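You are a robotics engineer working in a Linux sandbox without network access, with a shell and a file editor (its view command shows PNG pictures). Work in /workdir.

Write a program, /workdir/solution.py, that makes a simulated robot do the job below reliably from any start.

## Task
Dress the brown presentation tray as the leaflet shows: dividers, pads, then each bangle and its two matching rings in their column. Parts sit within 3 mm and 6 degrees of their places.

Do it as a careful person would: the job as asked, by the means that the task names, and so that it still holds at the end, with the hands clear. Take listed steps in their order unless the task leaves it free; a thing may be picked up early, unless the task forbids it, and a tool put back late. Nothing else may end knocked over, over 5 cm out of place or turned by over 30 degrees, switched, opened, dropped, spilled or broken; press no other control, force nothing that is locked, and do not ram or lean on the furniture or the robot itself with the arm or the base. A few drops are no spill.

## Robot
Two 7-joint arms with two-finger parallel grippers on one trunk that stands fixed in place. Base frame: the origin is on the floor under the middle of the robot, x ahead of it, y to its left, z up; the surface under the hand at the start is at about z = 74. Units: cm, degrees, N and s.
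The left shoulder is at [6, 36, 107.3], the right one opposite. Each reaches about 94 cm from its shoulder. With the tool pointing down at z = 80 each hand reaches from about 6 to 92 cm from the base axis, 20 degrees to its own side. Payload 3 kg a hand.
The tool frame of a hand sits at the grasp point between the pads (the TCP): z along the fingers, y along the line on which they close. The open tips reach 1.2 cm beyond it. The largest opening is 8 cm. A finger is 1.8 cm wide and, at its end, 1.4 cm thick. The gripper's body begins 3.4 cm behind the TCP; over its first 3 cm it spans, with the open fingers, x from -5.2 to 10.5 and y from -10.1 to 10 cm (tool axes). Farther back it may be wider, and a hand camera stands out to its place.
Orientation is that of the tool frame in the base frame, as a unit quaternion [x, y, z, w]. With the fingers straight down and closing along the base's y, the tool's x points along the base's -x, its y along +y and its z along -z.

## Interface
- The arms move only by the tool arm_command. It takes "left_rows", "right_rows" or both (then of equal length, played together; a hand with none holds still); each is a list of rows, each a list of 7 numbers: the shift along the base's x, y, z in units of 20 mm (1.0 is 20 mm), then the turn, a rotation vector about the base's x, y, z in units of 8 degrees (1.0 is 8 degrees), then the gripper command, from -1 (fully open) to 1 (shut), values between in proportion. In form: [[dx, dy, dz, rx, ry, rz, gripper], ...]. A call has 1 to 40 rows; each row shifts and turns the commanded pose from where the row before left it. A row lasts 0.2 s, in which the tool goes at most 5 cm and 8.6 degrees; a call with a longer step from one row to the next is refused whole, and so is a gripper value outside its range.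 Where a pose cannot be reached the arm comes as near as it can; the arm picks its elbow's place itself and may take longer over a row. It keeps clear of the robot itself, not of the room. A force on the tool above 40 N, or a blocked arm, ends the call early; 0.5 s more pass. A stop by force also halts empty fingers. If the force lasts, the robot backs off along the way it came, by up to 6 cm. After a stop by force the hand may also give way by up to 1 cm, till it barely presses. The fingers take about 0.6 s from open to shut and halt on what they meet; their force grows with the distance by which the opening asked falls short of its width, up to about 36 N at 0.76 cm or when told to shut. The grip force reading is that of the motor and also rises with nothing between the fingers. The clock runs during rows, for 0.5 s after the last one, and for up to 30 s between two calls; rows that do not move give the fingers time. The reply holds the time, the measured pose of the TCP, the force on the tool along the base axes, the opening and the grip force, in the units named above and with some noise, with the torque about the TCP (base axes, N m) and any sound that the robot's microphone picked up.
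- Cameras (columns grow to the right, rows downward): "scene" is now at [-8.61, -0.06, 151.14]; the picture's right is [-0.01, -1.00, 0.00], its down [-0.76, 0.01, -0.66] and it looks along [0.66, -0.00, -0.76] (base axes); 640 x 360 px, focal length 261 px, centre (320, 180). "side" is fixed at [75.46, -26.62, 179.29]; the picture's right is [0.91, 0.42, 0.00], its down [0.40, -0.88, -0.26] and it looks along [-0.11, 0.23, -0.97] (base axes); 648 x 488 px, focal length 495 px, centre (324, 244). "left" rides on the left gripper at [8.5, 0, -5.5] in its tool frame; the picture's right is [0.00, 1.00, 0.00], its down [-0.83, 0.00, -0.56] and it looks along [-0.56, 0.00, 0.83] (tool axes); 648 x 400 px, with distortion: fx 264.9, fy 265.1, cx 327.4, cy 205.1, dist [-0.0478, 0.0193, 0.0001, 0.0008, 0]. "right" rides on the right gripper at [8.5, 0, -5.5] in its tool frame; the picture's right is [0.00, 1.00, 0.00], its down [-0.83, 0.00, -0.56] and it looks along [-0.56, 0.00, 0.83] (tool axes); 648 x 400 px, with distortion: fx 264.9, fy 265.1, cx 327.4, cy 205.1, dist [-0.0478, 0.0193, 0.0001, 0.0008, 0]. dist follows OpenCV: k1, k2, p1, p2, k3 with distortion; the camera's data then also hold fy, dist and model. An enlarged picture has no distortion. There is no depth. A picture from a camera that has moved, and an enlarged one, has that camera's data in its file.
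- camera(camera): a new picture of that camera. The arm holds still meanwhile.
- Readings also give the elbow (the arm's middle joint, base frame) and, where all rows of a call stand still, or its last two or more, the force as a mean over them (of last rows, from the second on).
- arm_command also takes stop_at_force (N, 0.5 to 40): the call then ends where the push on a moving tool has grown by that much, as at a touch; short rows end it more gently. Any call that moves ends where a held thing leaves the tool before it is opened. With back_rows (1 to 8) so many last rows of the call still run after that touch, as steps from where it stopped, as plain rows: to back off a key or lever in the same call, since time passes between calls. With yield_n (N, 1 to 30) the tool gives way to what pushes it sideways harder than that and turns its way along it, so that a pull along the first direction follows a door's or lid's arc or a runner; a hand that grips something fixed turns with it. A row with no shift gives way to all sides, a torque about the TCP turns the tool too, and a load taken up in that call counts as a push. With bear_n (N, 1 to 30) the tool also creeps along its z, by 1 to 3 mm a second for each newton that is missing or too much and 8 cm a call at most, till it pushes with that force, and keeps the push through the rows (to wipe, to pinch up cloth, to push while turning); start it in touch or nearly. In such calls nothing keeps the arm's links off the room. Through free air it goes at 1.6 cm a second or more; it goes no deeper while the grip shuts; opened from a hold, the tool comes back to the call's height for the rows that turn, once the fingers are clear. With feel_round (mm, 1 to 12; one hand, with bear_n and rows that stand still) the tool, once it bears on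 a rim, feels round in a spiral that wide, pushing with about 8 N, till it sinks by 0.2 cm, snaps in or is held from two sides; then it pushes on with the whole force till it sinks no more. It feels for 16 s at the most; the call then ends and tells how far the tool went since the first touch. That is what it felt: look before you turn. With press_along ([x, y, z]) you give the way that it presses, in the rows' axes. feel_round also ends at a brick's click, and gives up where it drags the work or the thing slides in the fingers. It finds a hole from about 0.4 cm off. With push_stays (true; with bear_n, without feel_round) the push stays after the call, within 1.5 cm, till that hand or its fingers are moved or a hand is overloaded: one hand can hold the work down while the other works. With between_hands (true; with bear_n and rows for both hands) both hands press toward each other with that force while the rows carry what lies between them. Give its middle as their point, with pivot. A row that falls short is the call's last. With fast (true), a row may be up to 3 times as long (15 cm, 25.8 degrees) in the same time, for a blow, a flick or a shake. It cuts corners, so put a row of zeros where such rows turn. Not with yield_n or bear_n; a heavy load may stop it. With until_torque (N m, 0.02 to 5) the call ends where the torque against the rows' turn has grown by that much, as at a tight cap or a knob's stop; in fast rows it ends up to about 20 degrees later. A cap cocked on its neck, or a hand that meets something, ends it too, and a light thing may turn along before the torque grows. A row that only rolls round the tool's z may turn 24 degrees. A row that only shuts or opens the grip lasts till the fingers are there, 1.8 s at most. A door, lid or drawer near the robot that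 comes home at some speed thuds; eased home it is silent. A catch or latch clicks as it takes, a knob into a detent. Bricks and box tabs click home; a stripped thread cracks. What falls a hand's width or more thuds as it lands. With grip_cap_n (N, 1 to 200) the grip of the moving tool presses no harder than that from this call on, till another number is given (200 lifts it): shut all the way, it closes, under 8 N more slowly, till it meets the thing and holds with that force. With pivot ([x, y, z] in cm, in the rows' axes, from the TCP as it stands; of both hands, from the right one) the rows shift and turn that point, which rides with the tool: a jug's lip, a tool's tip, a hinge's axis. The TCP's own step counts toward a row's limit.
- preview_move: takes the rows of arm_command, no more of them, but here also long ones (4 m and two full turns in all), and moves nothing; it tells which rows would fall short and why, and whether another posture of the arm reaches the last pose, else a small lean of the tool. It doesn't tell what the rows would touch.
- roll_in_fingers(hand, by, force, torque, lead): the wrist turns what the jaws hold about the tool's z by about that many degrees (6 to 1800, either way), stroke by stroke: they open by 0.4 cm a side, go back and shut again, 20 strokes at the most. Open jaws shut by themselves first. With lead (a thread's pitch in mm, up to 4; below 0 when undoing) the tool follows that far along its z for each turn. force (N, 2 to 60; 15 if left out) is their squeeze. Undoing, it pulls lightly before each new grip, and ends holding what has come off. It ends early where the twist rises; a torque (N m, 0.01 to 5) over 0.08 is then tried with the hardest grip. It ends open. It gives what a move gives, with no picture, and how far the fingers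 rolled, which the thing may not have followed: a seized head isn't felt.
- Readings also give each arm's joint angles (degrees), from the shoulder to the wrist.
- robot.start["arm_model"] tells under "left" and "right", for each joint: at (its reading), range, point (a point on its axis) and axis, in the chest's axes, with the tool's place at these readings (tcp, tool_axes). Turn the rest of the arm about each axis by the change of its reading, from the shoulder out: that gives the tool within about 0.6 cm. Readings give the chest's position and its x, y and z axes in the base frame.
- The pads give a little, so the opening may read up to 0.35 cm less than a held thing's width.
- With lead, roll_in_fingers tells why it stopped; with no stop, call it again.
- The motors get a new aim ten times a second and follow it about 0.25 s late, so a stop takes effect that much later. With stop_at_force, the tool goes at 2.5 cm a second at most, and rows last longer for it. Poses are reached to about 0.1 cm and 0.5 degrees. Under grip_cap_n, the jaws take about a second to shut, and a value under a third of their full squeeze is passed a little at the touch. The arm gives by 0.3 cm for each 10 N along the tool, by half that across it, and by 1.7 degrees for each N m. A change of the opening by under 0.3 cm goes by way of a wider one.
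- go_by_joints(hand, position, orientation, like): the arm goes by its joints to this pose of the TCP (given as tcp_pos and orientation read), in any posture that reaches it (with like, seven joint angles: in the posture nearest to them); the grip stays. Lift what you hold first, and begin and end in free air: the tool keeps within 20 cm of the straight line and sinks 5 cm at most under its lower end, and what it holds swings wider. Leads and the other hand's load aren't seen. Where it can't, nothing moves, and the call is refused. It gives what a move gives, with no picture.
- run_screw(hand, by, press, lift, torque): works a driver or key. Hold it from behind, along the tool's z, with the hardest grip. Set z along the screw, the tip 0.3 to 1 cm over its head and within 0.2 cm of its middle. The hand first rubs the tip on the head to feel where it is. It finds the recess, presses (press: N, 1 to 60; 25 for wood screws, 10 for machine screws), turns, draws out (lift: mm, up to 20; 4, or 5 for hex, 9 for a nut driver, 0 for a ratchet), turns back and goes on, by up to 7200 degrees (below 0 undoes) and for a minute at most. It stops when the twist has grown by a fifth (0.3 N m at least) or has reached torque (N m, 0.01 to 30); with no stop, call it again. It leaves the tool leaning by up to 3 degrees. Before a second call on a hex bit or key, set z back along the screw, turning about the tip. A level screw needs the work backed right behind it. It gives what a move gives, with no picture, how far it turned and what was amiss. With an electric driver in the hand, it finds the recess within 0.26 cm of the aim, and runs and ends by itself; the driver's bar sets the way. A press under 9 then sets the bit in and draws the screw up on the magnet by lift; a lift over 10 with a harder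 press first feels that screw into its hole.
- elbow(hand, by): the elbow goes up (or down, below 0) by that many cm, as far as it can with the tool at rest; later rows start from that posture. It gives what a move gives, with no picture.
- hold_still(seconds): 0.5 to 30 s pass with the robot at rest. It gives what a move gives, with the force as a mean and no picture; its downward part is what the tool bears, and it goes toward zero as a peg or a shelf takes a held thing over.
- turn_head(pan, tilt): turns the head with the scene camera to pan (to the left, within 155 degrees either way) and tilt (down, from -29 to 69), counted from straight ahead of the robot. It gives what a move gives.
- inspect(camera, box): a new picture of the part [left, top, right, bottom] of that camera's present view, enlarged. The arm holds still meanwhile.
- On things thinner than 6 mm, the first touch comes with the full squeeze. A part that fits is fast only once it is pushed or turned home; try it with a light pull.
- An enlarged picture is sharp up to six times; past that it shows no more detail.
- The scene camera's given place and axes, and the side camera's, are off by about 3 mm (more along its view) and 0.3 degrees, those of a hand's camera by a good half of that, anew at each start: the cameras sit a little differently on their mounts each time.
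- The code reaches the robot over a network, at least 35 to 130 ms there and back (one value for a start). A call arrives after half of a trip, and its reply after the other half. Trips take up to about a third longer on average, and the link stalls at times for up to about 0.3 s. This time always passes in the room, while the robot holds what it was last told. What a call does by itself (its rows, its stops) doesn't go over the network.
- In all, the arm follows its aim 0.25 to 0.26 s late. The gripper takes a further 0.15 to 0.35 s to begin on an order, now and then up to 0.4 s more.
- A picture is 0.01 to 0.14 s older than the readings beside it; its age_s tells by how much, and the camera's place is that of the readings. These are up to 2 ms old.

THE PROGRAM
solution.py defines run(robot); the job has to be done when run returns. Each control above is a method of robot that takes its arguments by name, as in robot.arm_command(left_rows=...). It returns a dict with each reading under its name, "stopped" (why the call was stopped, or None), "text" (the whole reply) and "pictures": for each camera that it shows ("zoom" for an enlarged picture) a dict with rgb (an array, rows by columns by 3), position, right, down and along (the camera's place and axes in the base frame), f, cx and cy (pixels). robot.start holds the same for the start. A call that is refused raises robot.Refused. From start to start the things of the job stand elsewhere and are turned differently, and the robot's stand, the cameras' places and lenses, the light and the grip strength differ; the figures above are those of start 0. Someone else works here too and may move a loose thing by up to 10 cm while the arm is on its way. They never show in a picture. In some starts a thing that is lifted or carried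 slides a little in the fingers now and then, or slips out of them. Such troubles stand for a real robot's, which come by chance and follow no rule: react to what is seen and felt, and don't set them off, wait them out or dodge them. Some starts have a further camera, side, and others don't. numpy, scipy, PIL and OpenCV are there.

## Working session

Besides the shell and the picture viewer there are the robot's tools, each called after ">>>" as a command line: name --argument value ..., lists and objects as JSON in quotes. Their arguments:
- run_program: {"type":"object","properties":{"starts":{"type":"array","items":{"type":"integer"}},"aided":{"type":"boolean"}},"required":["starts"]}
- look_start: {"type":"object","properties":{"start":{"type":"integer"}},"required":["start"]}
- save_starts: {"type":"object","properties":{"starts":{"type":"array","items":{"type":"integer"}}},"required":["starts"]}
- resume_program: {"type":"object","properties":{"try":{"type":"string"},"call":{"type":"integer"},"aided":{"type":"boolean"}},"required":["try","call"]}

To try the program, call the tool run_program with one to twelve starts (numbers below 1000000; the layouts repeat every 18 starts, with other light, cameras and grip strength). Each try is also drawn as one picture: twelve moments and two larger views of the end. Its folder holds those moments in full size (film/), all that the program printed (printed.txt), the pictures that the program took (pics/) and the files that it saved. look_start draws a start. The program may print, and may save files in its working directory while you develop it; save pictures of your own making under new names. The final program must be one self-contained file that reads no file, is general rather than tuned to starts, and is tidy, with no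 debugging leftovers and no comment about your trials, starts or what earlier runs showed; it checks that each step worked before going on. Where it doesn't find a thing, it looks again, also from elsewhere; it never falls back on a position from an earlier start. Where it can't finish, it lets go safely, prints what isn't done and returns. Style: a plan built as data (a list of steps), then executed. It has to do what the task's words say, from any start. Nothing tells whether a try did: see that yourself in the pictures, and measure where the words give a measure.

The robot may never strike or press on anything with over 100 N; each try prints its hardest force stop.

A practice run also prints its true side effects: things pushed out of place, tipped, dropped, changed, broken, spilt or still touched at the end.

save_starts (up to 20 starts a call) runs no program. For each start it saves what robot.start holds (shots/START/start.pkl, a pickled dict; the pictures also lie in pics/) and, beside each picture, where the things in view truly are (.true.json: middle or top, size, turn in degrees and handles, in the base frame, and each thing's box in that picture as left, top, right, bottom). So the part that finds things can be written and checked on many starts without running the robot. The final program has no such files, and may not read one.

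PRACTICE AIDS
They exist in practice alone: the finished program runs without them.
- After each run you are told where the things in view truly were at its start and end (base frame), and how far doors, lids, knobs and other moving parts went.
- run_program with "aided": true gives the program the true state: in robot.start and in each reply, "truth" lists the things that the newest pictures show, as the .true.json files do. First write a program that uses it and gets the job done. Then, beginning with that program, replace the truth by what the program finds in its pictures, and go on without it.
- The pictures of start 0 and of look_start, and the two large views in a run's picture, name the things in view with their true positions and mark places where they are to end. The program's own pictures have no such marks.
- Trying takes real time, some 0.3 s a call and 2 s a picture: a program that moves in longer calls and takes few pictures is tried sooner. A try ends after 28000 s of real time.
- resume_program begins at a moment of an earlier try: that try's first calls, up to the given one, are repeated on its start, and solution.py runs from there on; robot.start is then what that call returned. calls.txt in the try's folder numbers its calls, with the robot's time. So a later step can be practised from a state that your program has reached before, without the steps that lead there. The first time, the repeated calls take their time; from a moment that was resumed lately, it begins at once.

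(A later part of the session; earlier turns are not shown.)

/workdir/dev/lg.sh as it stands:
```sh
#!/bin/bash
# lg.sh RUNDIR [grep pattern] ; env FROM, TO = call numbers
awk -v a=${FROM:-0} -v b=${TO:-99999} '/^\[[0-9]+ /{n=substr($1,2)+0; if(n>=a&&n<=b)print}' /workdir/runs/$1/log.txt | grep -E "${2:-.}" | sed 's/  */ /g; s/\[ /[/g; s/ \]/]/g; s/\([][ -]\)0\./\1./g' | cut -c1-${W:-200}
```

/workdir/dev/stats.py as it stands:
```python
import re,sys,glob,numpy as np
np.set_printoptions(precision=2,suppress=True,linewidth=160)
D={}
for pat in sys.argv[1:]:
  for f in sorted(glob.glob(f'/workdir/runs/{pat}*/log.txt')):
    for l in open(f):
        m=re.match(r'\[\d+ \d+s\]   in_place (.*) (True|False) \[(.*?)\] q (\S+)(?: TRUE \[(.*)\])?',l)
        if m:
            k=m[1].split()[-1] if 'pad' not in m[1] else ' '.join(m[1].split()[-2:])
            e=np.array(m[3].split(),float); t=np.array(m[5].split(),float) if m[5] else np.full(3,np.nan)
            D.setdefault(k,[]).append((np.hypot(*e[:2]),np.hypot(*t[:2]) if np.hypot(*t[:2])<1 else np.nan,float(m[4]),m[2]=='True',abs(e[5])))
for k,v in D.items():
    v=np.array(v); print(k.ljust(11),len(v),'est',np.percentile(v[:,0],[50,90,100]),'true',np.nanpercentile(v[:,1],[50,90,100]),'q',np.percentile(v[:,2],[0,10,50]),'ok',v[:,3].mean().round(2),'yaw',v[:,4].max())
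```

>>> run_program --starts '[181,184,194,192,197,189,191,199,185,182,183,196]' --aided true

```text
start 181: the program ran to its end; ended at 896 s after 470 calls; force stops 0; side effects: none; picture: runs/027_start181/film.png
truly, at the start (base frame, cm): long divider middle [86.9, -22.5, 76.5], turned -90.0 degrees; short divider middle [80.5, -22.5, 76.5], turned -90.0 degrees; short divider middle [83.7, -22.5, 76.5], turned -90.0 degrees; bangle pad middle [55.9, 21.4, 75.6], turned -121.0 degrees; red resin bangle middle [86.4, 26.3, 75.8], turned -57.0 degrees; ring pad middle [55.8, 35.3, 76.0], turned 104.0 degrees; yellow resin ring middle [70.5, -18.5, 76.4], turned -90.0 degrees; yellow resin ring middle [65.5, -13.5, 76.4], turned -90.0 degrees; bangle pad middle [62.9, 8.3, 76.6], turned 45.0 degrees; green resin bangle middle [84.3, 42.5, 75.8], turned -90.0 degrees; ring pad middle [75.0, 33.1, 77.0], turned -90.0 degrees; red resin ring middle [65.5, -23.5, 76.4], turned -90.0 degrees; red resin ring middle [70.5, -13.5, 76.4], turned -90.0 degrees; bangle pad middle [75.0, 42.5, 76.6], turned -90.0 degrees; yellow resin bangle middle [92.6, 39.5, 75.3], turned 91.0 degrees; ring pad middle [66.0, 23.7, 77.0], turned -90.0 degrees
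truly, at the end (base frame, cm): long divider middle [77.5, 5.1, 76.7], turned -90.0 degrees; short divider middle [77.4, 8.8, 76.7], turned 180.0 degrees; short divider middle [77.4, 1.4, 76.7], turned 180.0 degrees; bangle pad middle [73.7, 5.1, 77.1], turned -90.0 degrees; red resin bangle middle [81.0, 12.6, 77.3], turned -87.0 degrees; ring pad middle [73.6, -2.5, 77.5], turned 90.0 degrees; yellow resin ring middle [81.3, 3.3, 76.9], turned -120.0 degrees; yellow resin ring middle [81.3, 6.9, 76.9], turned -90.0 degrees; bangle pad middle [81.3, 12.5, 77.1], turned 0.0 degrees; green resin bangle middle [81.0, -2.3, 77.3], turned -115.0 degrees; ring pad middle [81.2, 5.1, 77.5], turned -90.0 degrees; red resin ring middle [73.7, 10.8, 76.9], turned -135.0 degrees; red resin ring middle [73.7, 14.4, 76.9], turned -120.0 degrees; bangle pad middle [81.2, -2.5, 77.1], turned -90.0 degrees; yellow resin bangle middle [73.7, 5.1, 77.3], turned 109.0 degrees; ring pad middle [73.8, 12.6, 77.5], turned -90.0 degrees
The tray is dressed.

start 184: the program ran to its end; ended at 717 s after 409 calls; force stops 0; side effects: none; picture: runs/027_start184/film.png
truly, at the start (base frame, cm): long divider middle [81.9, -32.5, 76.5], turned -90.0 degrees; short divider middle [75.5, -32.5, 76.5], turned -90.0 degrees; short divider middle [78.7, -32.5, 76.5], turned -90.0 degrees; bangle pad middle [57.7, 21.8, 76.6], turned 176.0 degrees; red resin bangle middle [78.9, 20.1, 75.8], turned 177.0 degrees; ring pad middle [58.1, 32.2, 77.0], turned -113.0 degrees; yellow resin ring middle [65.5, -28.5, 76.4], turned -90.0 degrees; yellow resin ring middle [60.5, -23.5, 76.4], turned -90.0 degrees; bangle pad middle [70.0, 13.7, 76.6], turned -90.0 degrees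; green resin bangle middle [85.9, 34.8, 75.5], turned 121.0 degrees; ring pad middle [70.0, 23.1, 77.0], turned -90.0 degrees; red resin ring middle [60.5, -33.5, 76.4], turned -90.0 degrees; red resin ring middle [65.5, -23.5, 76.4], turned -90.0 degrees; bangle pad middle [70.0, 32.5, 76.6], turned -90.0 degrees; yellow resin bangle middle [88.9, 22.2, 74.8], turned -51.0 degrees; ring pad middle [54.0, 9.9, 76.6], turned 81.0 degrees
truly, at the end (base frame, cm): long divider middle [72.4, -5.0, 76.7], turned -90.0 degrees; short divider middle [72.3, -1.2, 76.7], turned -180.0 degrees; short divider middle [72.4, -8.7, 76.7], turned 180.0 degrees; bangle pad middle [68.7, -4.9, 77.1], turned 180.0 degrees; red resin bangle middle [76.1, 2.6, 77.3], turned 177.0 degrees; ring pad middle [68.7, -12.5, 77.5], turned -90.0 degrees; yellow resin ring middle [76.1, -6.9, 76.9], turned -90.0 degrees; yellow resin ring middle [76.2, -3.2, 76.9], turned -90.0 degrees; bangle pad middle [76.1, 2.6, 77.1], turned -90.0 degrees; green resin bangle middle [76.2, -12.5, 77.3], turned 92.0 degrees; ring pad middle [76.1, -5.0, 77.5], turned -90.0 degrees; red resin ring middle [68.5, 0.7, 76.9], turned -90.0 degrees; red resin ring middle [68.6, 4.3, 76.9], turned -90.0 degrees; bangle pad middle [76.1, -12.5, 77.1], turned -90.0 degrees; yellow resin bangle middle [68.6, -4.9, 77.3], turned -65.0 degrees; ring pad middle [68.5, 2.5, 77.5], turned 90.0 degrees
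The tray is dressed.

start 194: the program ran to its end; ended at 707 s after 415 calls; force stops 0; side effects: none; picture: runs/027_start194/film.png
truly, at the start (base frame, cm): long divider middle [81.9, -32.5, 76.5], turned -90.0 degrees; short divider middle [75.5, -32.5, 76.5], turned -90.0 degrees; short divider middle [78.7, -32.5, 76.5], turned -90.0 degrees; bangle pad middle [61.0, 23.1, 76.6], turned -90.0 degrees; red resin bangle middle [79.3, 14.5, 75.8], turned -90.0 degrees; ring pad middle [53.2, 33.6, 76.6], turned 106.0 degrees; yellow resin ring middle [65.5, -28.5, 76.4], turned -90.0 degrees; yellow resin ring middle [60.5, -23.5, 76.4], turned -90.0 degrees; bangle pad middle [70.0, 13.7, 76.6], turned -90.0 degrees; green resin bangle middle [88.1, 34.6, 74.8], turned -133.0 degrees; ring pad middle [70.0, 23.1, 77.0], turned -90.0 degrees; red resin ring middle [60.5, -33.5, 76.4], turned -90.0 degrees; red resin ring middle [65.5, -23.5, 76.4], turned -90.0 degrees; bangle pad middle [64.4, 34.2, 76.6], turned -19.0 degrees; yellow resin bangle middle [80.5, 25.2, 75.8], turned 87.0 degrees; ring pad middle [52.4, -8.4, 76.5], turned 56.0 degrees
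truly, at the end (base frame, cm): long divider middle [72.5, -5.0, 76.7], turned -91.0 degrees; short divider middle [72.6, -1.3, 76.7], turned 179.0 degrees; short divider middle [72.5, -8.8, 76.7], turned 179.0 degrees; bangle pad middle [68.8, -4.9, 77.1], turned -90.0 degrees; red resin bangle middle [76.5, 2.4, 77.3], turned -91.0 degrees; ring pad middle [68.7, -12.5, 77.5], turned 89.0 degrees; yellow resin ring middle [76.2, -7.0, 76.9], turned -91.0 degrees; yellow resin ring middle [76.3, -3.4, 76.9], turned -91.0 degrees; bangle pad middle [76.4, 2.5, 77.1], turned -91.0 degrees; green resin bangle middle [76.0, -12.6, 77.3], turned -149.0 degrees; ring pad middle [76.2, -5.1, 77.5], turned -91.0 degrees; red resin ring middle [68.8, 0.7, 76.9], turned -91.0 degrees; red resin ring middle [68.9, 4.4, 76.9], turned -91.0 degrees; bangle pad middle [76.1, -12.7, 77.1], turned -1.0 degrees; yellow resin bangle middle [68.8, -4.9, 77.3], turned 86.0 degrees; ring pad middle [68.9, 2.6, 77.5], turned 89.0 degrees
The tray is dressed.

start 192: the program ran to its end; ended at 822 s after 449 calls; force stops 0; side effects: none; picture: runs/027_start192/film.png
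truly, at the start (base frame, cm): long divider middle [81.9, -27.5, 76.5], turned -90.0 degrees; short divider middle [75.5, -27.5, 76.5], turned -90.0 degrees; short divider middle [78.7, -27.5, 76.5], turned -90.0 degrees; bangle pad middle [61.0, 28.1, 76.6], turned -90.0 degrees; red resin bangle middle [52.2, 7.4, 74.8], turned 14.0 degrees; ring pad middle [57.2, 38.7, 77.0], turned -58.0 degrees; yellow resin ring middle [65.5, -23.5, 76.4], turned -90.0 degrees; yellow resin ring middle [60.5, -18.5, 76.4], turned -90.0 degrees; bangle pad middle [69.4, 24.9, 76.6], turned 0.0 degrees; green resin bangle middle [89.2, 36.3, 74.8], turned -99.0 degrees; ring pad middle [51.1, 25.4, 76.0], turned -95.0 degrees; red resin ring middle [60.5, -28.5, 76.4], turned -90.0 degrees; red resin ring middle [65.5, -18.5, 76.4], turned -90.0 degrees; bangle pad middle [72.2, 40.3, 76.6], turned 149.0 degrees; yellow resin bangle middle [80.4, 18.4, 75.8], turned -131.0 degrees; ring pad middle [54.5, -5.8, 76.7], turned -9.0 degrees
truly, at the end (base frame, cm): long divider middle [72.4, 0.4, 76.7], turned -90.0 degrees; short divider middle [72.4, 4.2, 76.7], turned -180.0 degrees; short divider middle [72.4, -3.3, 76.7], turned -180.0 degrees; bangle pad middle [68.6, 0.4, 77.1], turned -90.0 degrees; red resin bangle middle [76.1, 7.9, 77.3], turned -1.0 degrees; ring pad middle [68.6, -7.1, 77.5], turned -90.0 degrees; yellow resin ring middle [76.0, -1.4, 76.9], turned -89.0 degrees; yellow resin ring middle [76.1, 2.3, 76.9], turned -105.0 degrees; bangle pad middle [76.1, 7.9, 77.1], turned 0.0 degrees; green resin bangle middle [76.0, -7.0, 77.3], turned -114.0 degrees; ring pad middle [76.1, 0.5, 77.5], turned -90.0 degrees; red resin ring middle [68.5, 6.1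, 76.9], turned -121.0 degrees; red resin ring middle [68.4, 9.7, 76.9], turned -60.0 degrees; bangle pad middle [76.2, -7.0, 77.1], turned -180.0 degrees; yellow resin bangle middle [68.6, 0.4, 77.3], turned -130.0 degrees; ring pad middle [68.6, 7.9, 77.5], turned -89.0 degrees
The tray is dressed.

start 197: the program ran to its end; ended at 911 s after 505 calls; force stops 0; side effects: none; picture: runs/027_start197/film.png
truly, at the start (base frame, cm): long divider middle [81.9, -22.5, 76.5], turned -90.0 degrees; short divider middle [75.5, -22.5, 76.5], turned -90.0 degrees; short divider middle [78.7, -22.5, 76.5], turned -90.0 degrees; bangle pad middle [57.0, 27.6, 76.6], turned 5.0 degrees; red resin bangle middle [80.6, 23.6, 75.8], turned -50.0 degrees; ring pad middle [58.0, 44.7, 77.0], turned 42.0 degrees; yellow resin ring middle [65.5, -18.5, 76.4], turned -90.0 degrees; yellow resin ring middle [60.5, -13.5, 76.4], turned -90.0 degrees; bangle pad middle [68.5, 29.8, 76.6], turned -69.0 degrees; green resin bangle middle [85.7, 42.8, 75.5], turned -110.0 degrees; ring pad middle [53.9, 13.7, 76.7], turned -38.0 degrees; red resin ring middle [60.5, -23.5, 76.4], turned -90.0 degrees; red resin ring middle [65.5, -13.5, 76.4], turned -90.0 degrees; bangle pad middle [69.2, 45.0, 76.6], turned -104.0 degrees; yellow resin bangle middle [79.3, 33.5, 75.8], turned -90.0 degrees; ring pad middle [57.9, -5.2, 77.0], turned -136.0 degrees
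truly, at the end (base frame, cm): long divider middle [73.4, 5.8, 76.7], turned -90.0 degrees; short divider middle [73.4, 9.6, 76.7], turned -180.0 degrees; short divider middle [73.3, 2.0, 76.7], turned -180.0 degrees; bangle pad middle [69.6, 5.9, 77.1], turned 0.0 degrees; red resin bangle middle [77.1, 13.4, 77.3], turned -94.0 degrees; ring pad middle [69.6, -1.7, 77.5], turned 90.0 degrees; yellow resin ring middle [77.2, 4.0, 76.9], turned -119.0 degrees; yellow resin ring middle [77.1, 7.7, 76.9], turned -90.0 degrees; bangle pad middle [77.2, 13.4, 77.1], turned -90.0 degrees; green resin bangle middle [77.1, -1.8, 77.3], turned -87.0 degrees; ring pad middle [69.6, 13.3, 77.5], turned -90.0 degrees; red resin ring middle [69.6, 11.5, 76.9], turned -90.0 degrees; red resin ring middle [69.6, 15.1, 76.9], turned -90.0 degrees; bangle pad middle [77.2, -1.6, 77.1], turned -180.0 degrees; yellow resin bangle middle [69.6, 5.9, 77.3], turned -90.0 degrees; ring pad middle [77.1, 5.9, 77.5], turned -90.0 degrees
The tray is dressed.

start 189: the program ran to its end; ended at 705 s after 404 calls; force stops 0; side effects: none; picture: runs/027_start189/film.png
truly, at the start (base frame, cm): long divider middle [76.9, -32.5, 76.5], turned -90.0 degrees; short divider middle [70.5, -32.5, 76.5], turned -90.0 degrees; short divider middle [73.7, -32.5, 76.5], turned -90.0 degrees; bangle pad middle [63.9, 13.4, 76.6], turned 141.0 degrees; red resin bangle middle [75.0, 12.9, 75.8], turned -100.0 degrees; ring pad middle [56.0, 32.5, 77.0], turned -90.0 degrees; yellow resin ring middle [60.5, -28.5, 76.4], turned -90.0 degrees; yellow resin ring middle [55.5, -23.5, 76.4], turned -90.0 degrees; bangle pad middle [45.6, 25.6, 75.6], turned 55.0 degrees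; green resin bangle middle [84.5, 25.5, 74.8], turned -176.0 degrees; ring pad middle [65.0, 23.1, 77.0], turned -90.0 degrees; red resin ring middle [55.5, -33.5, 76.4], turned -90.0 degrees; red resin ring middle [60.5, -23.5, 76.4], turned -90.0 degrees; bangle pad middle [75.3, 22.5, 76.6], turned 165.0 degrees; yellow resin bangle middle [78.9, 34.4, 75.8], turned -86.0 degrees; ring pad middle [49.7, 8.1, 76.7], turned 171.0 degrees
truly, at the end (base frame, cm): long divider middle [67.9, -5.2, 76.7], turned -90.0 degrees; short divider middle [67.9, -1.4, 76.7], turned -179.0 degrees; short divider middle [68.0, -8.9, 76.7], turned -180.0 degrees; bangle pad middle [71.7, 2.4, 77.1], turned 91.0 degrees; red resin bangle middle [71.5, 2.4, 77.3], turned -100.0 degrees; ring pad middle [64.2, -12.8, 77.5], turned -90.0 degrees; yellow resin ring middle [71.7, -7.0, 76.9], turned -89.0 degrees; yellow resin ring middle [71.7, -3.4, 76.9], turned -89.0 degrees; bangle pad middle [71.7, -12.7, 77.1], turned 91.0 degrees; green resin bangle middle [71.6, -12.6, 77.3], turned -175.0 degrees; ring pad middle [71.6, -5.1, 77.5], turned -89.0 degrees; red resin ring middle [64.0, 0.4, 76.9], turned -90.0 degrees; red resin ring middle [64.1, 4.1, 76.9], turned -90.0 degrees; bangle pad middle [64.2, -5.1, 77.1], turned -180.0 degrees; yellow resin bangle middle [64.1, -5.2, 77.3], turned -130.0 degrees; ring pad middle [64.1, 2.3, 77.5], turned 91.0 degrees
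The tray is dressed.

start 191: the program ran to its end; ended at 717 s after 399 calls; force stops 0; side effects: none; picture: runs/027_start191/film.png
truly, at the start (base frame, cm): long divider middle [76.9, -32.5, 76.5], turned -90.0 degrees; short divider middle [70.5, -32.5, 76.5], turned -90.0 degrees; short divider middle [73.7, -32.5, 76.5], turned -90.0 degrees; bangle pad middle [56.0, 23.1, 76.6], turned -90.0 degrees; red resin bangle middle [83.2, 37.0, 74.8], turned 97.0 degrees; ring pad middle [48.5, 34.3, 76.6], turned -151.0 degrees; yellow resin ring middle [60.5, -28.5, 76.4], turned -90.0 degrees; yellow resin ring middle [55.5, -23.5, 76.4], turned -90.0 degrees; bangle pad middle [65.0, 13.7, 76.6], turned -90.0 degrees; green resin bangle middle [74.3, 32.5, 75.8], turned -90.0 degrees; ring pad middle [84.3, 25.5, 76.5], turned 120.0 degrees; red resin ring middle [55.5, -33.5, 76.4], turned -90.0 degrees; red resin ring middle [60.5, -23.5, 76.4], turned -90.0 degrees; bangle pad middle [46.2, 21.8, 75.6], turned 47.0 degrees; yellow resin bangle middle [74.3, 23.5, 75.8], turned -90.0 degrees; ring pad middle [45.8, 1.7, 76.0], turned 36.0 degrees
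truly, at the end (base frame, cm): long divider middle [67.9, -4.9, 76.7], turned -90.0 degrees; short divider middle [67.8, -1.1, 76.7], turned -180.0 degrees; short divider middle [67.9, -8.6, 76.7], turned -180.0 degrees; bangle pad middle [64.1, -4.9, 77.1], turned -90.0 degrees; red resin bangle middle [71.4, 2.7, 77.3], turned 97.0 degrees; ring pad middle [64.1, -12.5, 77.5], turned 90.0 degrees; yellow resin ring middle [71.6, -6.7, 76.9], turned -90.0 degrees; yellow resin ring middle [71.6, -3.1, 76.9], turned -89.0 degrees; bangle pad middle [71.6, 2.6, 77.1], turned -90.0 degrees; green resin bangle middle [71.5, -12.4, 77.3], turned -121.0 degrees; ring pad middle [71.6, -4.8, 77.5], turned 90.0 degrees; red resin ring middle [64.0, 0.8, 76.9], turned -90.0 degrees; red resin ring middle [64.0, 4.3, 76.9], turned -91.0 degrees; bangle pad middle [71.7, -12.4, 77.1], turned 90.0 degrees; yellow resin bangle middle [64.0, -5.0, 77.3], turned -90.0 degrees; ring pad middle [64.0, 2.6, 77.5], turned 90.0 degrees
The tray is dressed.

start 199: the program ran to its end; ended at 807 s after 446 calls; force stops 0; side effects: none; picture: runs/027_start199/film.png
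truly, at the start (base frame, cm): long divider middle [86.9, -22.5, 76.5], turned -90.0 degrees; short divider middle [80.5, -22.5, 76.5], turned -90.0 degrees; short divider middle [83.7, -22.5, 76.5], turned -90.0 degrees; bangle pad middle [55.9, 21.4, 75.6], turned -121.0 degrees; red resin bangle middle [86.4, 26.3, 75.8], turned -57.0 degrees; ring pad middle [55.8, 35.3, 76.0], turned 104.0 degrees; yellow resin ring middle [70.5, -18.5, 76.4], turned -90.0 degrees; yellow resin ring middle [65.5, -13.5, 76.4], turned -90.0 degrees; bangle pad middle [62.9, 8.3, 76.6], turned 45.0 degrees; green resin bangle middle [84.3, 42.5, 75.8], turned -90.0 degrees; ring pad middle [75.0, 33.1, 77.0], turned -90.0 degrees; red resin ring middle [65.5, -23.5, 76.4], turned -90.0 degrees; red resin ring middle [70.5, -13.5, 76.4], turned -90.0 degrees; bangle pad middle [75.0, 42.5, 76.6], turned -90.0 degrees; yellow resin bangle middle [92.6, 39.5, 75.3], turned 91.0 degrees; ring pad middle [66.0, 23.7, 77.0], turned -90.0 degrees
truly, at the end (base frame, cm): long divider middle [77.8, 5.3, 76.7], turned -90.0 degrees; short divider middle [77.7, 9.0, 76.7], turned -179.0 degrees; short divider middle [77.8, 1.5, 76.7], turned -180.0 degrees; bangle pad middle [74.0, 5.2, 77.1], turned -90.0 degrees; red resin bangle middle [81.3, 12.8, 77.3], turned -87.0 degrees; ring pad middle [74.1, -2.3, 77.5], turned 90.0 degrees; yellow resin ring middle [81.5, 3.5, 76.9], turned -120.0 degrees; yellow resin ring middle [81.4, 7.0, 76.9], turned -90.0 degrees; bangle pad middle [81.5, 12.8, 77.1], turned 0.0 degrees; green resin bangle middle [81.5, -2.1, 77.3], turned -120.0 degrees; ring pad middle [81.5, 5.3, 77.5], turned -90.0 degrees; red resin ring middle [73.9, 10.8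, 76.9], turned -135.0 degrees; red resin ring middle [73.9, 14.5, 76.9], turned -120.0 degrees; bangle pad middle [81.6, -2.3, 77.1], turned -90.0 degrees; yellow resin bangle middle [74.0, 5.2, 77.3], turned 107.0 degrees; ring pad middle [73.9, 12.6, 77.5], turned -89.0 degrees
The tray is dressed.

start 185: the program ran to its end; ended at 992 s after 496 calls; force stops 0; side effects: none; picture: runs/027_start185/film.png
truly, at the start (base frame, cm): long divider middle [71.9, -22.5, 76.5], turned -90.0 degrees; short divider middle [65.5, -22.5, 76.5], turned -90.0 degrees; short divider middle [68.7, -22.5, 76.5], turned -90.0 degrees; bangle pad middle [79.5, 35.6, 75.6], turned 114.0 degrees; red resin bangle middle [69.3, 24.5, 75.8], turned -90.0 degrees; ring pad middle [47.8, 12.9, 77.0], turned -54.0 degrees; yellow resin ring middle [55.5, -18.5, 76.4], turned -90.0 degrees; yellow resin ring middle [50.5, -13.5, 76.4], turned -90.0 degrees; bangle pad middle [54.4, 24.5, 76.6], turned 95.0 degrees; green resin bangle middle [48.9, 43.2, 75.8], turned -97.0 degrees; ring pad middle [60.0, 33.1, 77.0], turned -90.0 degrees; red resin ring middle [50.5, -23.5, 76.4], turned -90.0 degrees; red resin ring middle [55.5, -13.5, 76.4], turned -90.0 degrees; bangle pad middle [60.0, 42.5, 76.6], turned -90.0 degrees; yellow resin bangle middle [77.2, 45.7, 75.3], turned -92.0 degrees; ring pad middle [41.8, 30.2, 76.0], turned 163.0 degrees
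truly, at the end (base frame, cm): long divider middle [62.6, 5.9, 76.7], turned -94.0 degrees; short divider middle [62.7, 9.6, 76.7], turned 177.0 degrees; short divider middle [62.3, 2.1, 76.7], turned 176.0 degrees; bangle pad middle [58.8, 6.1, 77.1], turned 86.0 degrees; red resin bangle middle [66.7, 13.1, 77.3], turned -94.0 degrees; ring pad middle [59.3, 13.6, 77.5], turned -93.0 degrees; yellow resin ring middle [66.2, 3.8, 76.9], turned -93.0 degrees; yellow resin ring middle [66.3, 7.4, 76.9], turned -93.0 degrees; bangle pad middle [66.7, 13.1, 77.1], turned 87.0 degrees; green resin bangle middle [65.7, -1.9, 77.3], turned -100.0 degrees; ring pad middle [66.3, 5.6, 77.5], turned -93.0 degrees; red resin ring middle [59.1, 11.8, 76.9], turned -79.0 degrees; red resin ring middle [59.3, 15.4, 76.9], turned -93.0 degrees; bangle pad middle [65.8, -1.9, 77.1], turned -94.0 degrees; yellow resin bangle middle [58.7, 6.1, 77.3], turned -125.0 degrees; ring pad middle [58.4, -1.4, 77.5], turned 87.0 degrees
The tray is dressed.

start 182: the program ran to its end; ended at 763 s after 414 calls; force stops 0; side effects: none; picture: runs/027_start182/film.png
truly, at the start (base frame, cm): long divider middle [71.9, -22.5, 76.5], turned -90.0 degrees; short divider middle [65.5, -22.5, 76.5], turned -90.0 degrees; short divider middle [68.7, -22.5, 76.5], turned -90.0 degrees; bangle pad middle [41.1, 41.1, 75.6], turned -165.0 degrees; red resin bangle middle [63.9, 22.2, 75.8], turned -2.0 degrees; ring pad middle [56.5, 44.4, 77.0], turned -169.0 degrees; yellow resin ring middle [55.5, -18.5, 76.4], turned -90.0 degrees; yellow resin ring middle [50.5, -13.5, 76.4], turned -90.0 degrees; bangle pad middle [79.4, 37.0, 75.6], turned 108.0 degrees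; green resin bangle middle [67.1, 44.6, 75.8], turned 38.0 degrees; ring pad middle [60.0, 33.1, 77.0], turned -90.0 degrees; red resin ring middle [50.5, -23.5, 76.4], turned -90.0 degrees; red resin ring middle [55.5, -13.5, 76.4], turned -90.0 degrees; bangle pad middle [42.2, 26.1, 75.6], turned 176.0 degrees; yellow resin bangle middle [69.3, 33.5, 75.8], turned -90.0 degrees; ring pad middle [42.4, 10.1, 76.5], turned -108.0 degrees
truly, at the end (base frame, cm): long divider middle [63.2, 5.6, 76.7], turned -91.0 degrees; short divider middle [63.3, 9.4, 76.7], turned 179.0 degrees; short divider middle [63.1, 1.9, 76.7], turned 179.0 degrees; bangle pad middle [66.8, -2.0, 77.1], turned 179.0 degrees; red resin bangle middle [67.2, 13.0, 77.3], turned -3.0 degrees; ring pad middle [59.2, -1.8, 77.5], turned 88.0 degrees; yellow resin ring middle [66.8, 3.7, 76.9], turned -91.0 degrees; yellow resin ring middle [66.9, 7.3, 76.9], turned -92.0 degrees; bangle pad middle [59.5, 5.7, 77.1], turned 89.0 degrees; green resin bangle middle [66.7, -2.0, 77.3], turned 37.0 degrees; ring pad middle [66.9, 5.5, 77.5], turned -92.0 degrees; red resin ring middle [59.6, 11.4, 76.9], turned -91.0 degrees; red resin ring middle [59.7, 15.0, 76.9], turned -92.0 degrees; bangle pad middle [67.1, 13.0, 77.1], turned 179.0 degrees; yellow resin bangle middle [59.4, 5.8, 77.3], turned -91.0 degrees; ring pad middle [59.7, 13.2, 77.5], turned -91.0 degrees
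The tray is dressed.

start 183: the program ran to its end; ended at 816 s after 420 calls; force stops 0; side effects: none; picture: runs/027_start183/film.png
truly, at the start (base frame, cm): long divider middle [76.9, -27.5, 76.5], turned -90.0 degrees; short divider middle [70.5, -27.5, 76.5], turned -90.0 degrees; short divider middle [73.7, -27.5, 76.5], turned -90.0 degrees; bangle pad middle [53.6, 37.2, 76.6], turned -170.0 degrees; red resin bangle middle [52.7, 14.8, 75.8], turned 28.0 degrees; ring pad middle [46.5, 26.0, 76.0], turned 156.0 degrees; yellow resin ring middle [60.5, -23.5, 76.4], turned -90.0 degrees; yellow resin ring middle [55.5, -18.5, 76.4], turned -90.0 degrees; bangle pad middle [65.0, 18.7, 76.6], turned -90.0 degrees; green resin bangle middle [76.6, 20.5, 75.8], turned -123.0 degrees; ring pad middle [65.0, 28.1, 77.0], turned -90.0 degrees; red resin ring middle [55.5, -28.5, 76.4], turned -90.0 degrees; red resin ring middle [60.5, -18.5, 76.4], turned -90.0 degrees; bangle pad middle [65.0, 37.5, 76.6], turned -90.0 degrees; yellow resin bangle middle [84.4, 35.1, 74.8], turned -7.0 degrees; ring pad middle [47.3, -6.9, 76.5], turned -169.0 degrees
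truly, at the end (base frame, cm): long divider middle [68.2, 0.0, 76.7], turned -90.0 degrees; short divider middle [68.2, 3.8, 76.7], turned 180.0 degrees; short divider middle [68.2, -3.7, 76.7], turned 180.0 degrees; bangle pad middle [72.0, -7.5, 77.1], turned 180.0 degrees; red resin bangle middle [72.0, 7.4, 77.3], turned 28.0 degrees; ring pad middle [64.5, -7.6, 77.5], turned 90.0 degrees; yellow resin ring middle [72.0, -1.8, 76.9], turned -90.0 degrees; yellow resin ring middle [72.1, 1.8, 76.9], turned -90.0 degrees; bangle pad middle [72.0, 7.5, 77.1], turned -90.0 degrees; green resin bangle middle [71.9, -7.4, 77.3], turned -123.0 degrees; ring pad middle [64.5, 7.5, 77.5], turned -90.0 degrees; red resin ring middle [64.6, 5.7, 76.9], turned -90.0 degrees; red resin ring middle [64.5, 9.3, 76.9], turned -90.0 degrees; bangle pad middle [64.4, 0.0, 77.1], turned -90.0 degrees; yellow resin bangle middle [64.6, 0.0, 77.3], turned -8.0 degrees; ring pad middle [72.0, 0.0, 77.5], turned -90.0 degrees
The tray is dressed.

start 196: the program ran to its end; ended at 742 s after 427 calls; force stops 0; side effects: none; picture: runs/027_start196/film.png
truly, at the start (base frame, cm): long divider middle [71.9, -22.5, 76.5], turned -90.0 degrees; short divider middle [65.5, -22.5, 76.5], turned -90.0 degrees; short divider middle [68.7, -22.5, 76.5], turned -90.0 degrees; bangle pad middle [45.9, 6.4, 76.5], turned 133.0 degrees; red resin bangle middle [43.1, 17.9, 74.8], turned 22.0 degrees; ring pad middle [51.6, 36.4, 77.0], turned -2.0 degrees; yellow resin ring middle [55.5, -18.5, 76.4], turned -90.0 degrees; yellow resin ring middle [50.5, -13.5, 76.4], turned -90.0 degrees; bangle pad middle [56.7, 24.4, 76.6], turned -86.0 degrees; green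 resin bangle middle [70.7, 45.6, 75.8], turned -111.0 degrees; ring pad middle [60.0, 33.1, 77.0], turned -90.0 degrees; red resin ring middle [50.5, -23.5, 76.4], turned -90.0 degrees; red resin ring middle [55.5, -13.5, 76.4], turned -90.0 degrees; bangle pad middle [60.0, 42.5, 76.6], turned -90.0 degrees; yellow resin bangle middle [71.5, 33.9, 75.8], turned 33.0 degrees; ring pad middle [40.6, 36.1, 76.0], turned -38.0 degrees
truly, at the end (base frame, cm): long divider middle [62.8, 4.9, 76.7], turned -89.0 degrees; short divider middle [62.7, 8.7, 76.7], turned -179.0 degrees; short divider middle [62.9, 1.2, 76.7], turned -179.0 degrees; bangle pad middle [59.0, 4.9, 77.1], turned -179.0 degrees; red resin bangle middle [66.5, 12.6, 77.3], turned 53.0 degrees; ring pad middle [66.6, 5.1, 77.5], turned -89.0 degrees; yellow resin ring middle [66.7, 3.2, 76.9], turned -88.0 degrees; yellow resin ring middle [66.5, 6.8, 76.9], turned -88.0 degrees; bangle pad middle [66.4, 12.5, 77.1], turned -89.0 degrees; green resin bangle middle [66.7, -2.4, 77.3], turned -109.0 degrees; ring pad middle [59.0, 12.4, 77.5], turned -89.0 degrees; red resin ring middle [59.0, 10.6, 76.9], turned -89.0 degrees; red resin ring middle [59.0, 14.2, 76.9], turned -88.0 degrees; bangle pad middle [66.6, -2.5, 77.1], turned -89.0 degrees; yellow resin bangle middle [59.0, 4.9, 77.3], turned 34.0 degrees; ring pad middle [59.3, -2.7, 77.5], turned -89.0 degrees
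The tray is dressed.
```

```bash
cd /workdir && for d in runs/027_*; do echo "== $d"; grep -E 'TROUBLE|PRINT .*left its|SOUND|UNTANGLE|AGAIN moved True|RELAY|FLAT|STOP|preview' $d/log.txt | sed 's/  */ /g' | cut -c1-170 | head -14; done; python dev/stats.py 027; ls runs/027_start181
```

```text
== runs/027_start181
[53 104s] TROUBLE the fingers closed to 0.0 cm 
[163 314s] choose left cost 0.8/0.0 pick [75.04 42.8 77.88] yaw -45.0 tilt 0.2 put [56.29 -3.75 76.88] yaw -45.4 tilt 0.0 RELAY 
[203 396s] STOP stopped in row 7 (left hand): the held thing left the tool; the commanded pose is now the measured one
[206 400s] TROUBLE stopped in row 7 (left hand): the held thing left the tool 
[252 513s] STOP stopped in row 14 (left hand): the held thing left the tool; the commanded pose is now the measured one
[255 517s] TROUBLE stopped in row 14 (left hand): the held thing left the tool 
== runs/027_start182
== runs/027_start183
[107 269s] AGAIN moved True [67.99 -0.24 75.55] yaw -0.7 tilt 0.1 [0.55]
== runs/027_start184
[141 257s] choose left cost 0.9/0.0 pick [69.9 32.67 77.92] yaw -134.8 tilt 0.3 put [ 51.29 -13.89 76.92] yaw -134.9 tilt 0.0 RELAY 
== runs/027_start185
[62 150s] AGAIN moved True [62.23 5.23 75.52] yaw -0.7 tilt 0.0 [0.45]
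[88 199s] AGAIN moved True [62.68 4.96 75.53] yaw -1.1 tilt 0.1 [0.54]
[134 318s] AGAIN moved True [62.54 5.22 75.53] yaw -2.5 tilt 0.1 [0.56]
[474 950s] AGAIN moved True [62.74 5.24 75.52] yaw -3.4 tilt 0.1 [0.53]
== runs/027_start189
== runs/027_start191
== runs/027_start192
[140 260s] choose left cost 1.7/0.0 pick [72.96 40.77 77.91] yaw -75.5 tilt 0.3 put [ 51.24 -17.68 76.91] yaw -45.0 tilt 0.0 RELAY 
[300 547s] STOP stopped in row 10 (right hand): the held thing left the tool; the commanded pose is now the measured one
[303 551s] TROUBLE stopped in row 10 (right hand): the held thing left the tool 
== runs/027_start194
[138 248s] choose left cost 1.0/0.0 pick [64.8 34.25 77.89] yaw -64.5 tilt 0.2 put [48.81 7.46 76.89] yaw -46.0 tilt 0.0 RELAY 
[260 453s] choose left cost 4.9/1.6 pick [87.72 34.45 75.51] yaw 0.1 tilt 16.3 put [51.32 -7.45 76.21] yaw -16.1 tilt 16.0 RELAY 
== runs/027_start196
[96 181s] STOP stopped in row 16 (right hand): the held thing left the tool; the commanded pose is now the measured one
[99 185s] TROUBLE stopped in row 16 (right hand): the held thing left the tool 
== runs/027_start197
[150 324s] STOP stopped in row 9 (left hand): the held thing left the tool; the commanded pose is now the measured one
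[153 328s] TROUBLE stopped in row 9 (left hand): the held thing left the tool 
[267 512s] choose left cost 38.0/4.8 pick [93.92 39.91 75.44] yaw -179.0 tilt 48.0 put [49.04 5.64 76.2 ] yaw -149.9 tilt 24.0 RELAY 
[270 523s] choose left cost 37.0/4.8 pick [93.96 39.85 75.44] yaw -179.4 tilt 47.6 put [49.04 5.64 76.2 ] yaw -149.9 tilt 24.0 RELAY 
[276 533s] TROUBLE the fingers met something on the way down 
[277 533s] choose left cost 41.0/4.8 pick [93.97 39.85 75.44] yaw -179.3 tilt 47.4 put [49.04 5.64 76.2 ] yaw -149.9 tilt 24.0 RELAY 
[281 537s] choose left cost 37.9/4.8 pick [94. 39.83 75.48] yaw -179.6 tilt 47.0 put [49.04 5.64 76.2 ] yaw -149.9 tilt 24.0 RELAY 
[287 546s] TROUBLE the fingers met something on the way down 
[288 546s] choose left cost 41.8/4.8 pick [94. 39.83 75.47] yaw -179.6 tilt 46.7 put [49.04 5.64 76.2 ] yaw -149.9 tilt 24.0 RELAY 
[293 551s] choose left cost 41.7/4.8 pick [94. 39.83 75.49] yaw -179.6 tilt 47.0 put [49.04 5.64 76.2 ] yaw -149.9 tilt 24.0 RELAY 
[299 560s] TROUBLE the fingers met something on the way down 
[300 560s] choose left cost 45.2/4.8 pick [94. 39.83 75.48] yaw -179.6 tilt 46.7 put [49.04 5.64 76.2 ] yaw -149.9 tilt 24.0 RELAY 
[304 564s] choose left cost 46.6/4.8 pick [94. 39.8 75.47] yaw -179.7 tilt 46.9 put [49.04 5.64 76.2 ] yaw -149.9 tilt 24.0 RELAY 
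[310 573s] TROUBLE the fingers met something on the way down 
== runs/027_start199
[170 301s] choose left cost 0.6/0.0 pick [75.51 42.27 77.88] yaw -44.9 tilt 0.5 put [53.69 4.91 76.88] yaw -44.6 tilt 0.0 RELAY 
[333 602s] choose right cost 0.9/0.0 pick [ 65.92 -23.67 76.72] yaw 134.9 tilt 10.9 put [56.73 5.03 75.38] yaw 135.5 tilt 0.0 RELAY 
divider     36 est [0.04 0.05 0.06] true [0.05 0.1  0.11] q [0.76 0.77 0.8 ] ok 1.0 yaw 0.28
bangle pad  36 est [0.05 0.09 0.12] true [0.07 0.16 0.18] q [0.73 0.76 0.86] ok 1.0 yaw 1.19
ring pad    36 est [0.1  0.14 0.16] true [0.07 0.16 0.17] q [0.45 0.55 0.62] ok 1.0 yaw 0.82
bangle      36 est [0.06 0.1  0.16] true [0.11 0.16 0.25] q [0.37 0.55 0.68] ok 1.0 yaw 0.0
ring        72 est [0.07 0.16 0.22] true [0.07 0.16 0.25] q [0.49 0.54 0.67] ok 1.0 yaw 0.0
calls.txt
film
film.png
joints.pkl
log.txt
pics
printed.txt
solution.py
state_106.pkl
state_129.pkl
state_146.pkl
state_162.pkl
state_193.pkl
state_206.pkl
state_225.pkl
state_243.pkl
state_255.pkl
state_274.pkl
state_291.pkl
state_313.pkl
state_332.pkl
state_352.pkl
state_372.pkl
state_393.pkl
state_40.pkl
state_411.pkl
state_433.pkl
state_452.pkl
state_53.pkl
state_84.pkl
truths.pkl
```

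View /workdir/runs/027_start185/film.png

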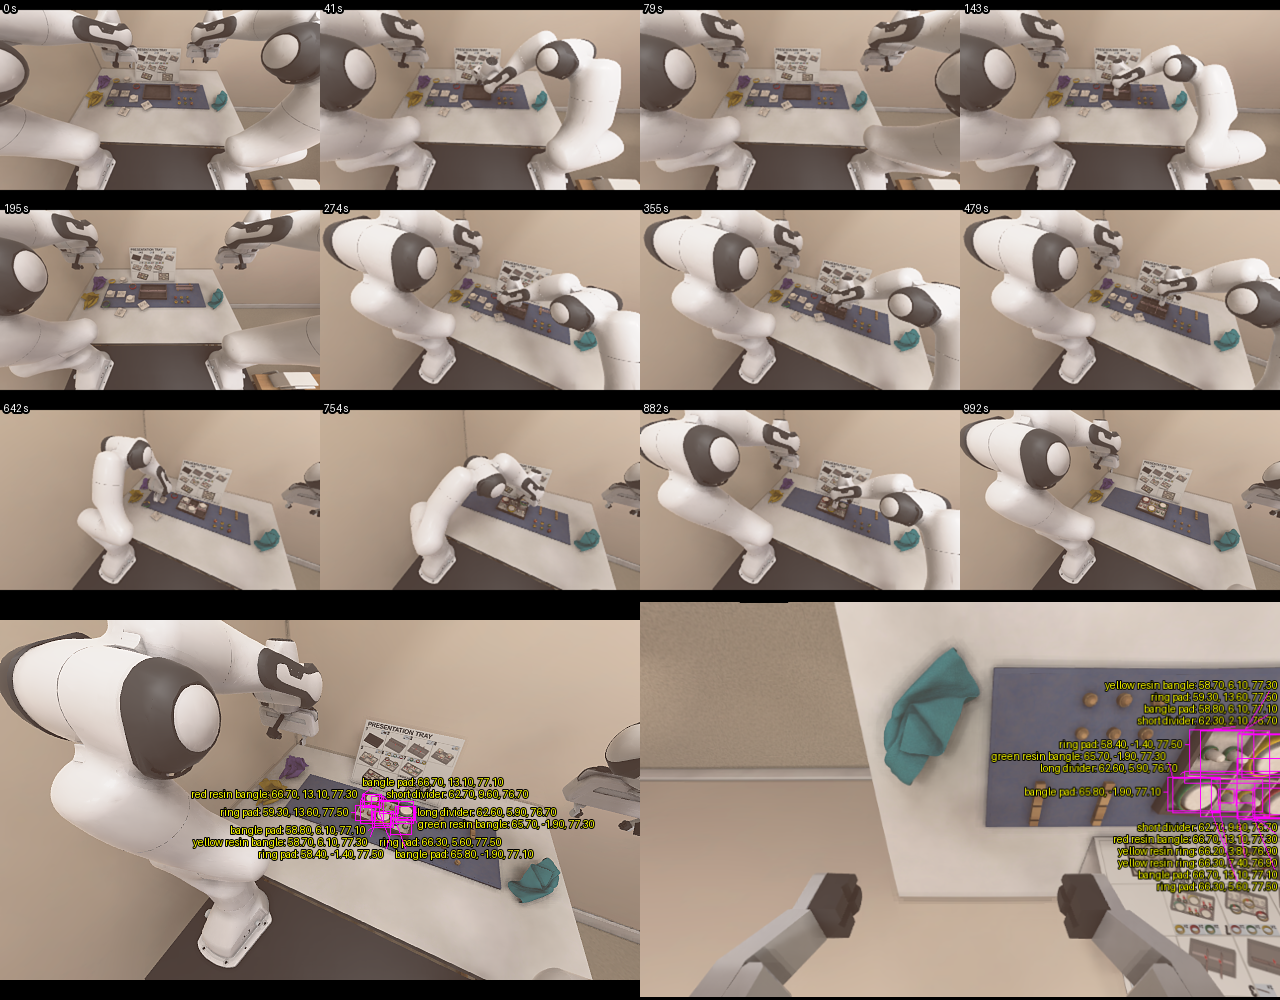

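```bash
cd /workdir && W=170 TO=140 dev/lg.sh 027_start185 | grep -vE 'elbow' | head -90
```

```text
[4 4s] head tray [63.71 5.66 75.5] yaw .2 tilt .0 [.45]
[4 4s] tray [63.71 5.66 75.5] yaw .2 tilt .0 mat [61.58 4.6 74.03] yaw .1 tilt .0 leaflet [80.23 6.26 74.72] yaw .6 tilt 22.2
[17 20s] calib [62.54 4.94 75.6] yaw -.1 tilt .1 q .87 [-.01 .01 -.26 -.18 .06 .26]
[31 41s] calib [62.6 5.02 75.43] yaw -.2 tilt .1 q .88 [.23 .11 .04 .07 -.23 .11]
[34 48s] head tray [63.72 5.37 75.5] yaw .2 tilt .0 [.45]
[40 48s] survey 18 rb 69,25 .73; cb 54,24 .71; cr 48,13 .64; ps 66,-23 .74; ps 69,-23 .69; yr 56,-19 .68; yr 51,-14 .68; rr 51,-24 .62; rr 56,-14 .58; cb 60,43 .77; yb 78
[40 48s] STEP long divider cpu 47
[41 48s] choose right cost .7/0.0 pick [71.8 -22.82 77.59] yaw 89.4 tilt .7 put [62.57 4.98 77.62] yaw 89.9 tilt .1 
[44 89s] sight [72.03 -22.57 75.26] yaw 89.5 tilt .5 q .76 est-true [.12 -.07 .01]
[46 93s] near True [72. -22.6 75.31] yaw 89.8 tilt .8 [.79, .86] est-true [.08 -.1 .06]
[48 98s] feel False off [.08 .06 -.01] f [1.5 -.5 -.5]
[49 99s] took w .25 err [.08 -.03 -.] f [-3. -.2 .5]
[51 103s] tray True [62.64 5. 75.46] yaw -.1 tilt .0 [.86, .9] .54
[52 103s] held [-.16 -.06 .21 -.21 .41 -.12] w .25 [.42, .24] est-true [.08 -.26 .21]
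[54 107s] feel True off [-.03 .12 2.22] f [-.2 .3 .1]
[55 110s] feel: ['first touch: [.02, -.04, -.5]'] True
[56 127s] feel: ['first touch: [.06, .19, -.02]'] False
[57 143s] feel: ['rst touch: [-.37, -.03, -.01]'] False
[57 143s] pressed False off [-.27 .3 1.09] [-.2 -1.84 .2]
[62 150s] head tray [62.23 5.23 75.52] yaw -.7 tilt .0 [.45]
[62 150s] AGAIN moved True [62.23 5.23 75.52] yaw -.7 tilt .0 [.45]
[64 157s] tray True [62.23 5.26 75.45] yaw -1.1 tilt .0 [.45, .91] .53
[65 157s] held [.07 .01 -.01 -.1 -2.8 -.05] w .25 [.2, .63] est-true [-. -.31 .12]
[67 161s] feel True off [.09 -.13 2.3] f [.8 -.3 -.8]
[68 179s] feel: [' first touch: [.1, .17, -.01]'] False
[68 179s] pressed True off [.26 .1 .2] [-.25 -.17 -.53]
[72 184s] tray True [62.56 5.57 75.45] yaw -1.4 tilt .0 [.63, .88] .62
[75 188s] tray True [62.56 5.58 75.46] yaw -1.4 tilt .1 [.88, .82] .84
[75 188s] in_place long divider True [.04 .01 -.01 -.03 -.01 -.13] q .80 
[75 188s] STEP left short divider cpu 52
[75 188s] REVIEW
[88 199s] head tray [62.68 4.96 75.53] yaw -1.1 tilt .1 [.54]
[88 199s] AGAIN moved True [62.68 4.96 75.53] yaw -1.1 tilt .1 [.54]
[96 212s] tray True [62.51 5.51 75.59] yaw -1.4 tilt .0 [.68, .68] .98
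[96 212s] review long divider True 2 [.63, .65] .69 [.07 .02 -.03 -.02 .01 -.07] 
[97 212s] choose right cost 1.1/0.0 pick [65.56 -24.93 77.64] yaw 89.2 tilt .8 put [60.6 9.31 77.69] yaw -1.4 tilt .0 
[100 216s] sight [65.69 -22.5 75.25] yaw 89.9 tilt .4 q .78 est-true [.08 -. .]
[102 220s] near True [65.66 -22.5 75.29] yaw 89.8 tilt .4 [.84, .93] est-true [.05 . .04]
[104 224s] feel False off [.04 -.06 .04] f [.3 -.2 -.3]
[105 226s] took w .24 err [-.07 -.01 .01] f [-1.2 .3 -.2]
[107 230s] tray True [62.52 5.56 75.43] yaw -1.8 tilt .0 [.93, .89] .61
[108 230s] held [-.14 -.07 .18 -.06 -.51 -.23] w .24 [.27, .39] est-true [.05 -.19 .13]
[110 237s] feel True off [.06 .15 2.35] f [.7 . .8]
[111 240s] feel: ['rst touch: [-.06, -.05, -.65]'] True
[112 257s] feel: ['irst touch: [.05, -.12, -.01]'] False
[113 274s] feel: ['first touch: [-.07, .3, -.01]'] False
[113 274s] pressed False off [-.01 .28 1.19] [.56 -4.04 1.24]
[117 280s] head tray [62.53 5.29 75.53] yaw -2.6 tilt .1 [.54]
[117 280s] AGAIN moved False [62.52 5.56 75.43] yaw -1.8 tilt .0 [.54]
[119 287s] tray True [62.38 5.91 75.47] yaw -2.9 tilt .0 [.54, .86] .62
[120 287s] held [.04 -.02 .12 -.05 -2.22 -.15] w .24 [.37, .4] est-true [.07 -.18 .12]
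[122 294s] feel True off [-.04 -.04 2.35] f [.4 .3 -.5]
[123 297s] feel: ['irst touch: [-.12, .02, -.63]'] True
[124 305s] feel: ['rst touch: [-.24, -.14, -1.03]'] True
[124 305s] pressed True off [-.29 -.14 .18] [-.22 1.17 -.08]
[128 309s] tray True [62.4 5.84 75.44] yaw -2.8 tilt .0 [.4, .72] .78
[131 313s] tray True [62.4 5.84 75.44] yaw -2.8 tilt .0 [.72, .79] .78
[131 313s] in_place left short divider True [-.02 .03 -.01 .01 -. -.01] q .86 
[131 313s] STEP right short divider cpu 63
[131 313s] REVIEW
[134 318s] head tray [62.54 5.22 75.53] yaw -2.5 tilt .1 [.56]
[134 318s] AGAIN moved True [62.54 5.22 75.53] yaw -2.5 tilt .1 [.56]
```

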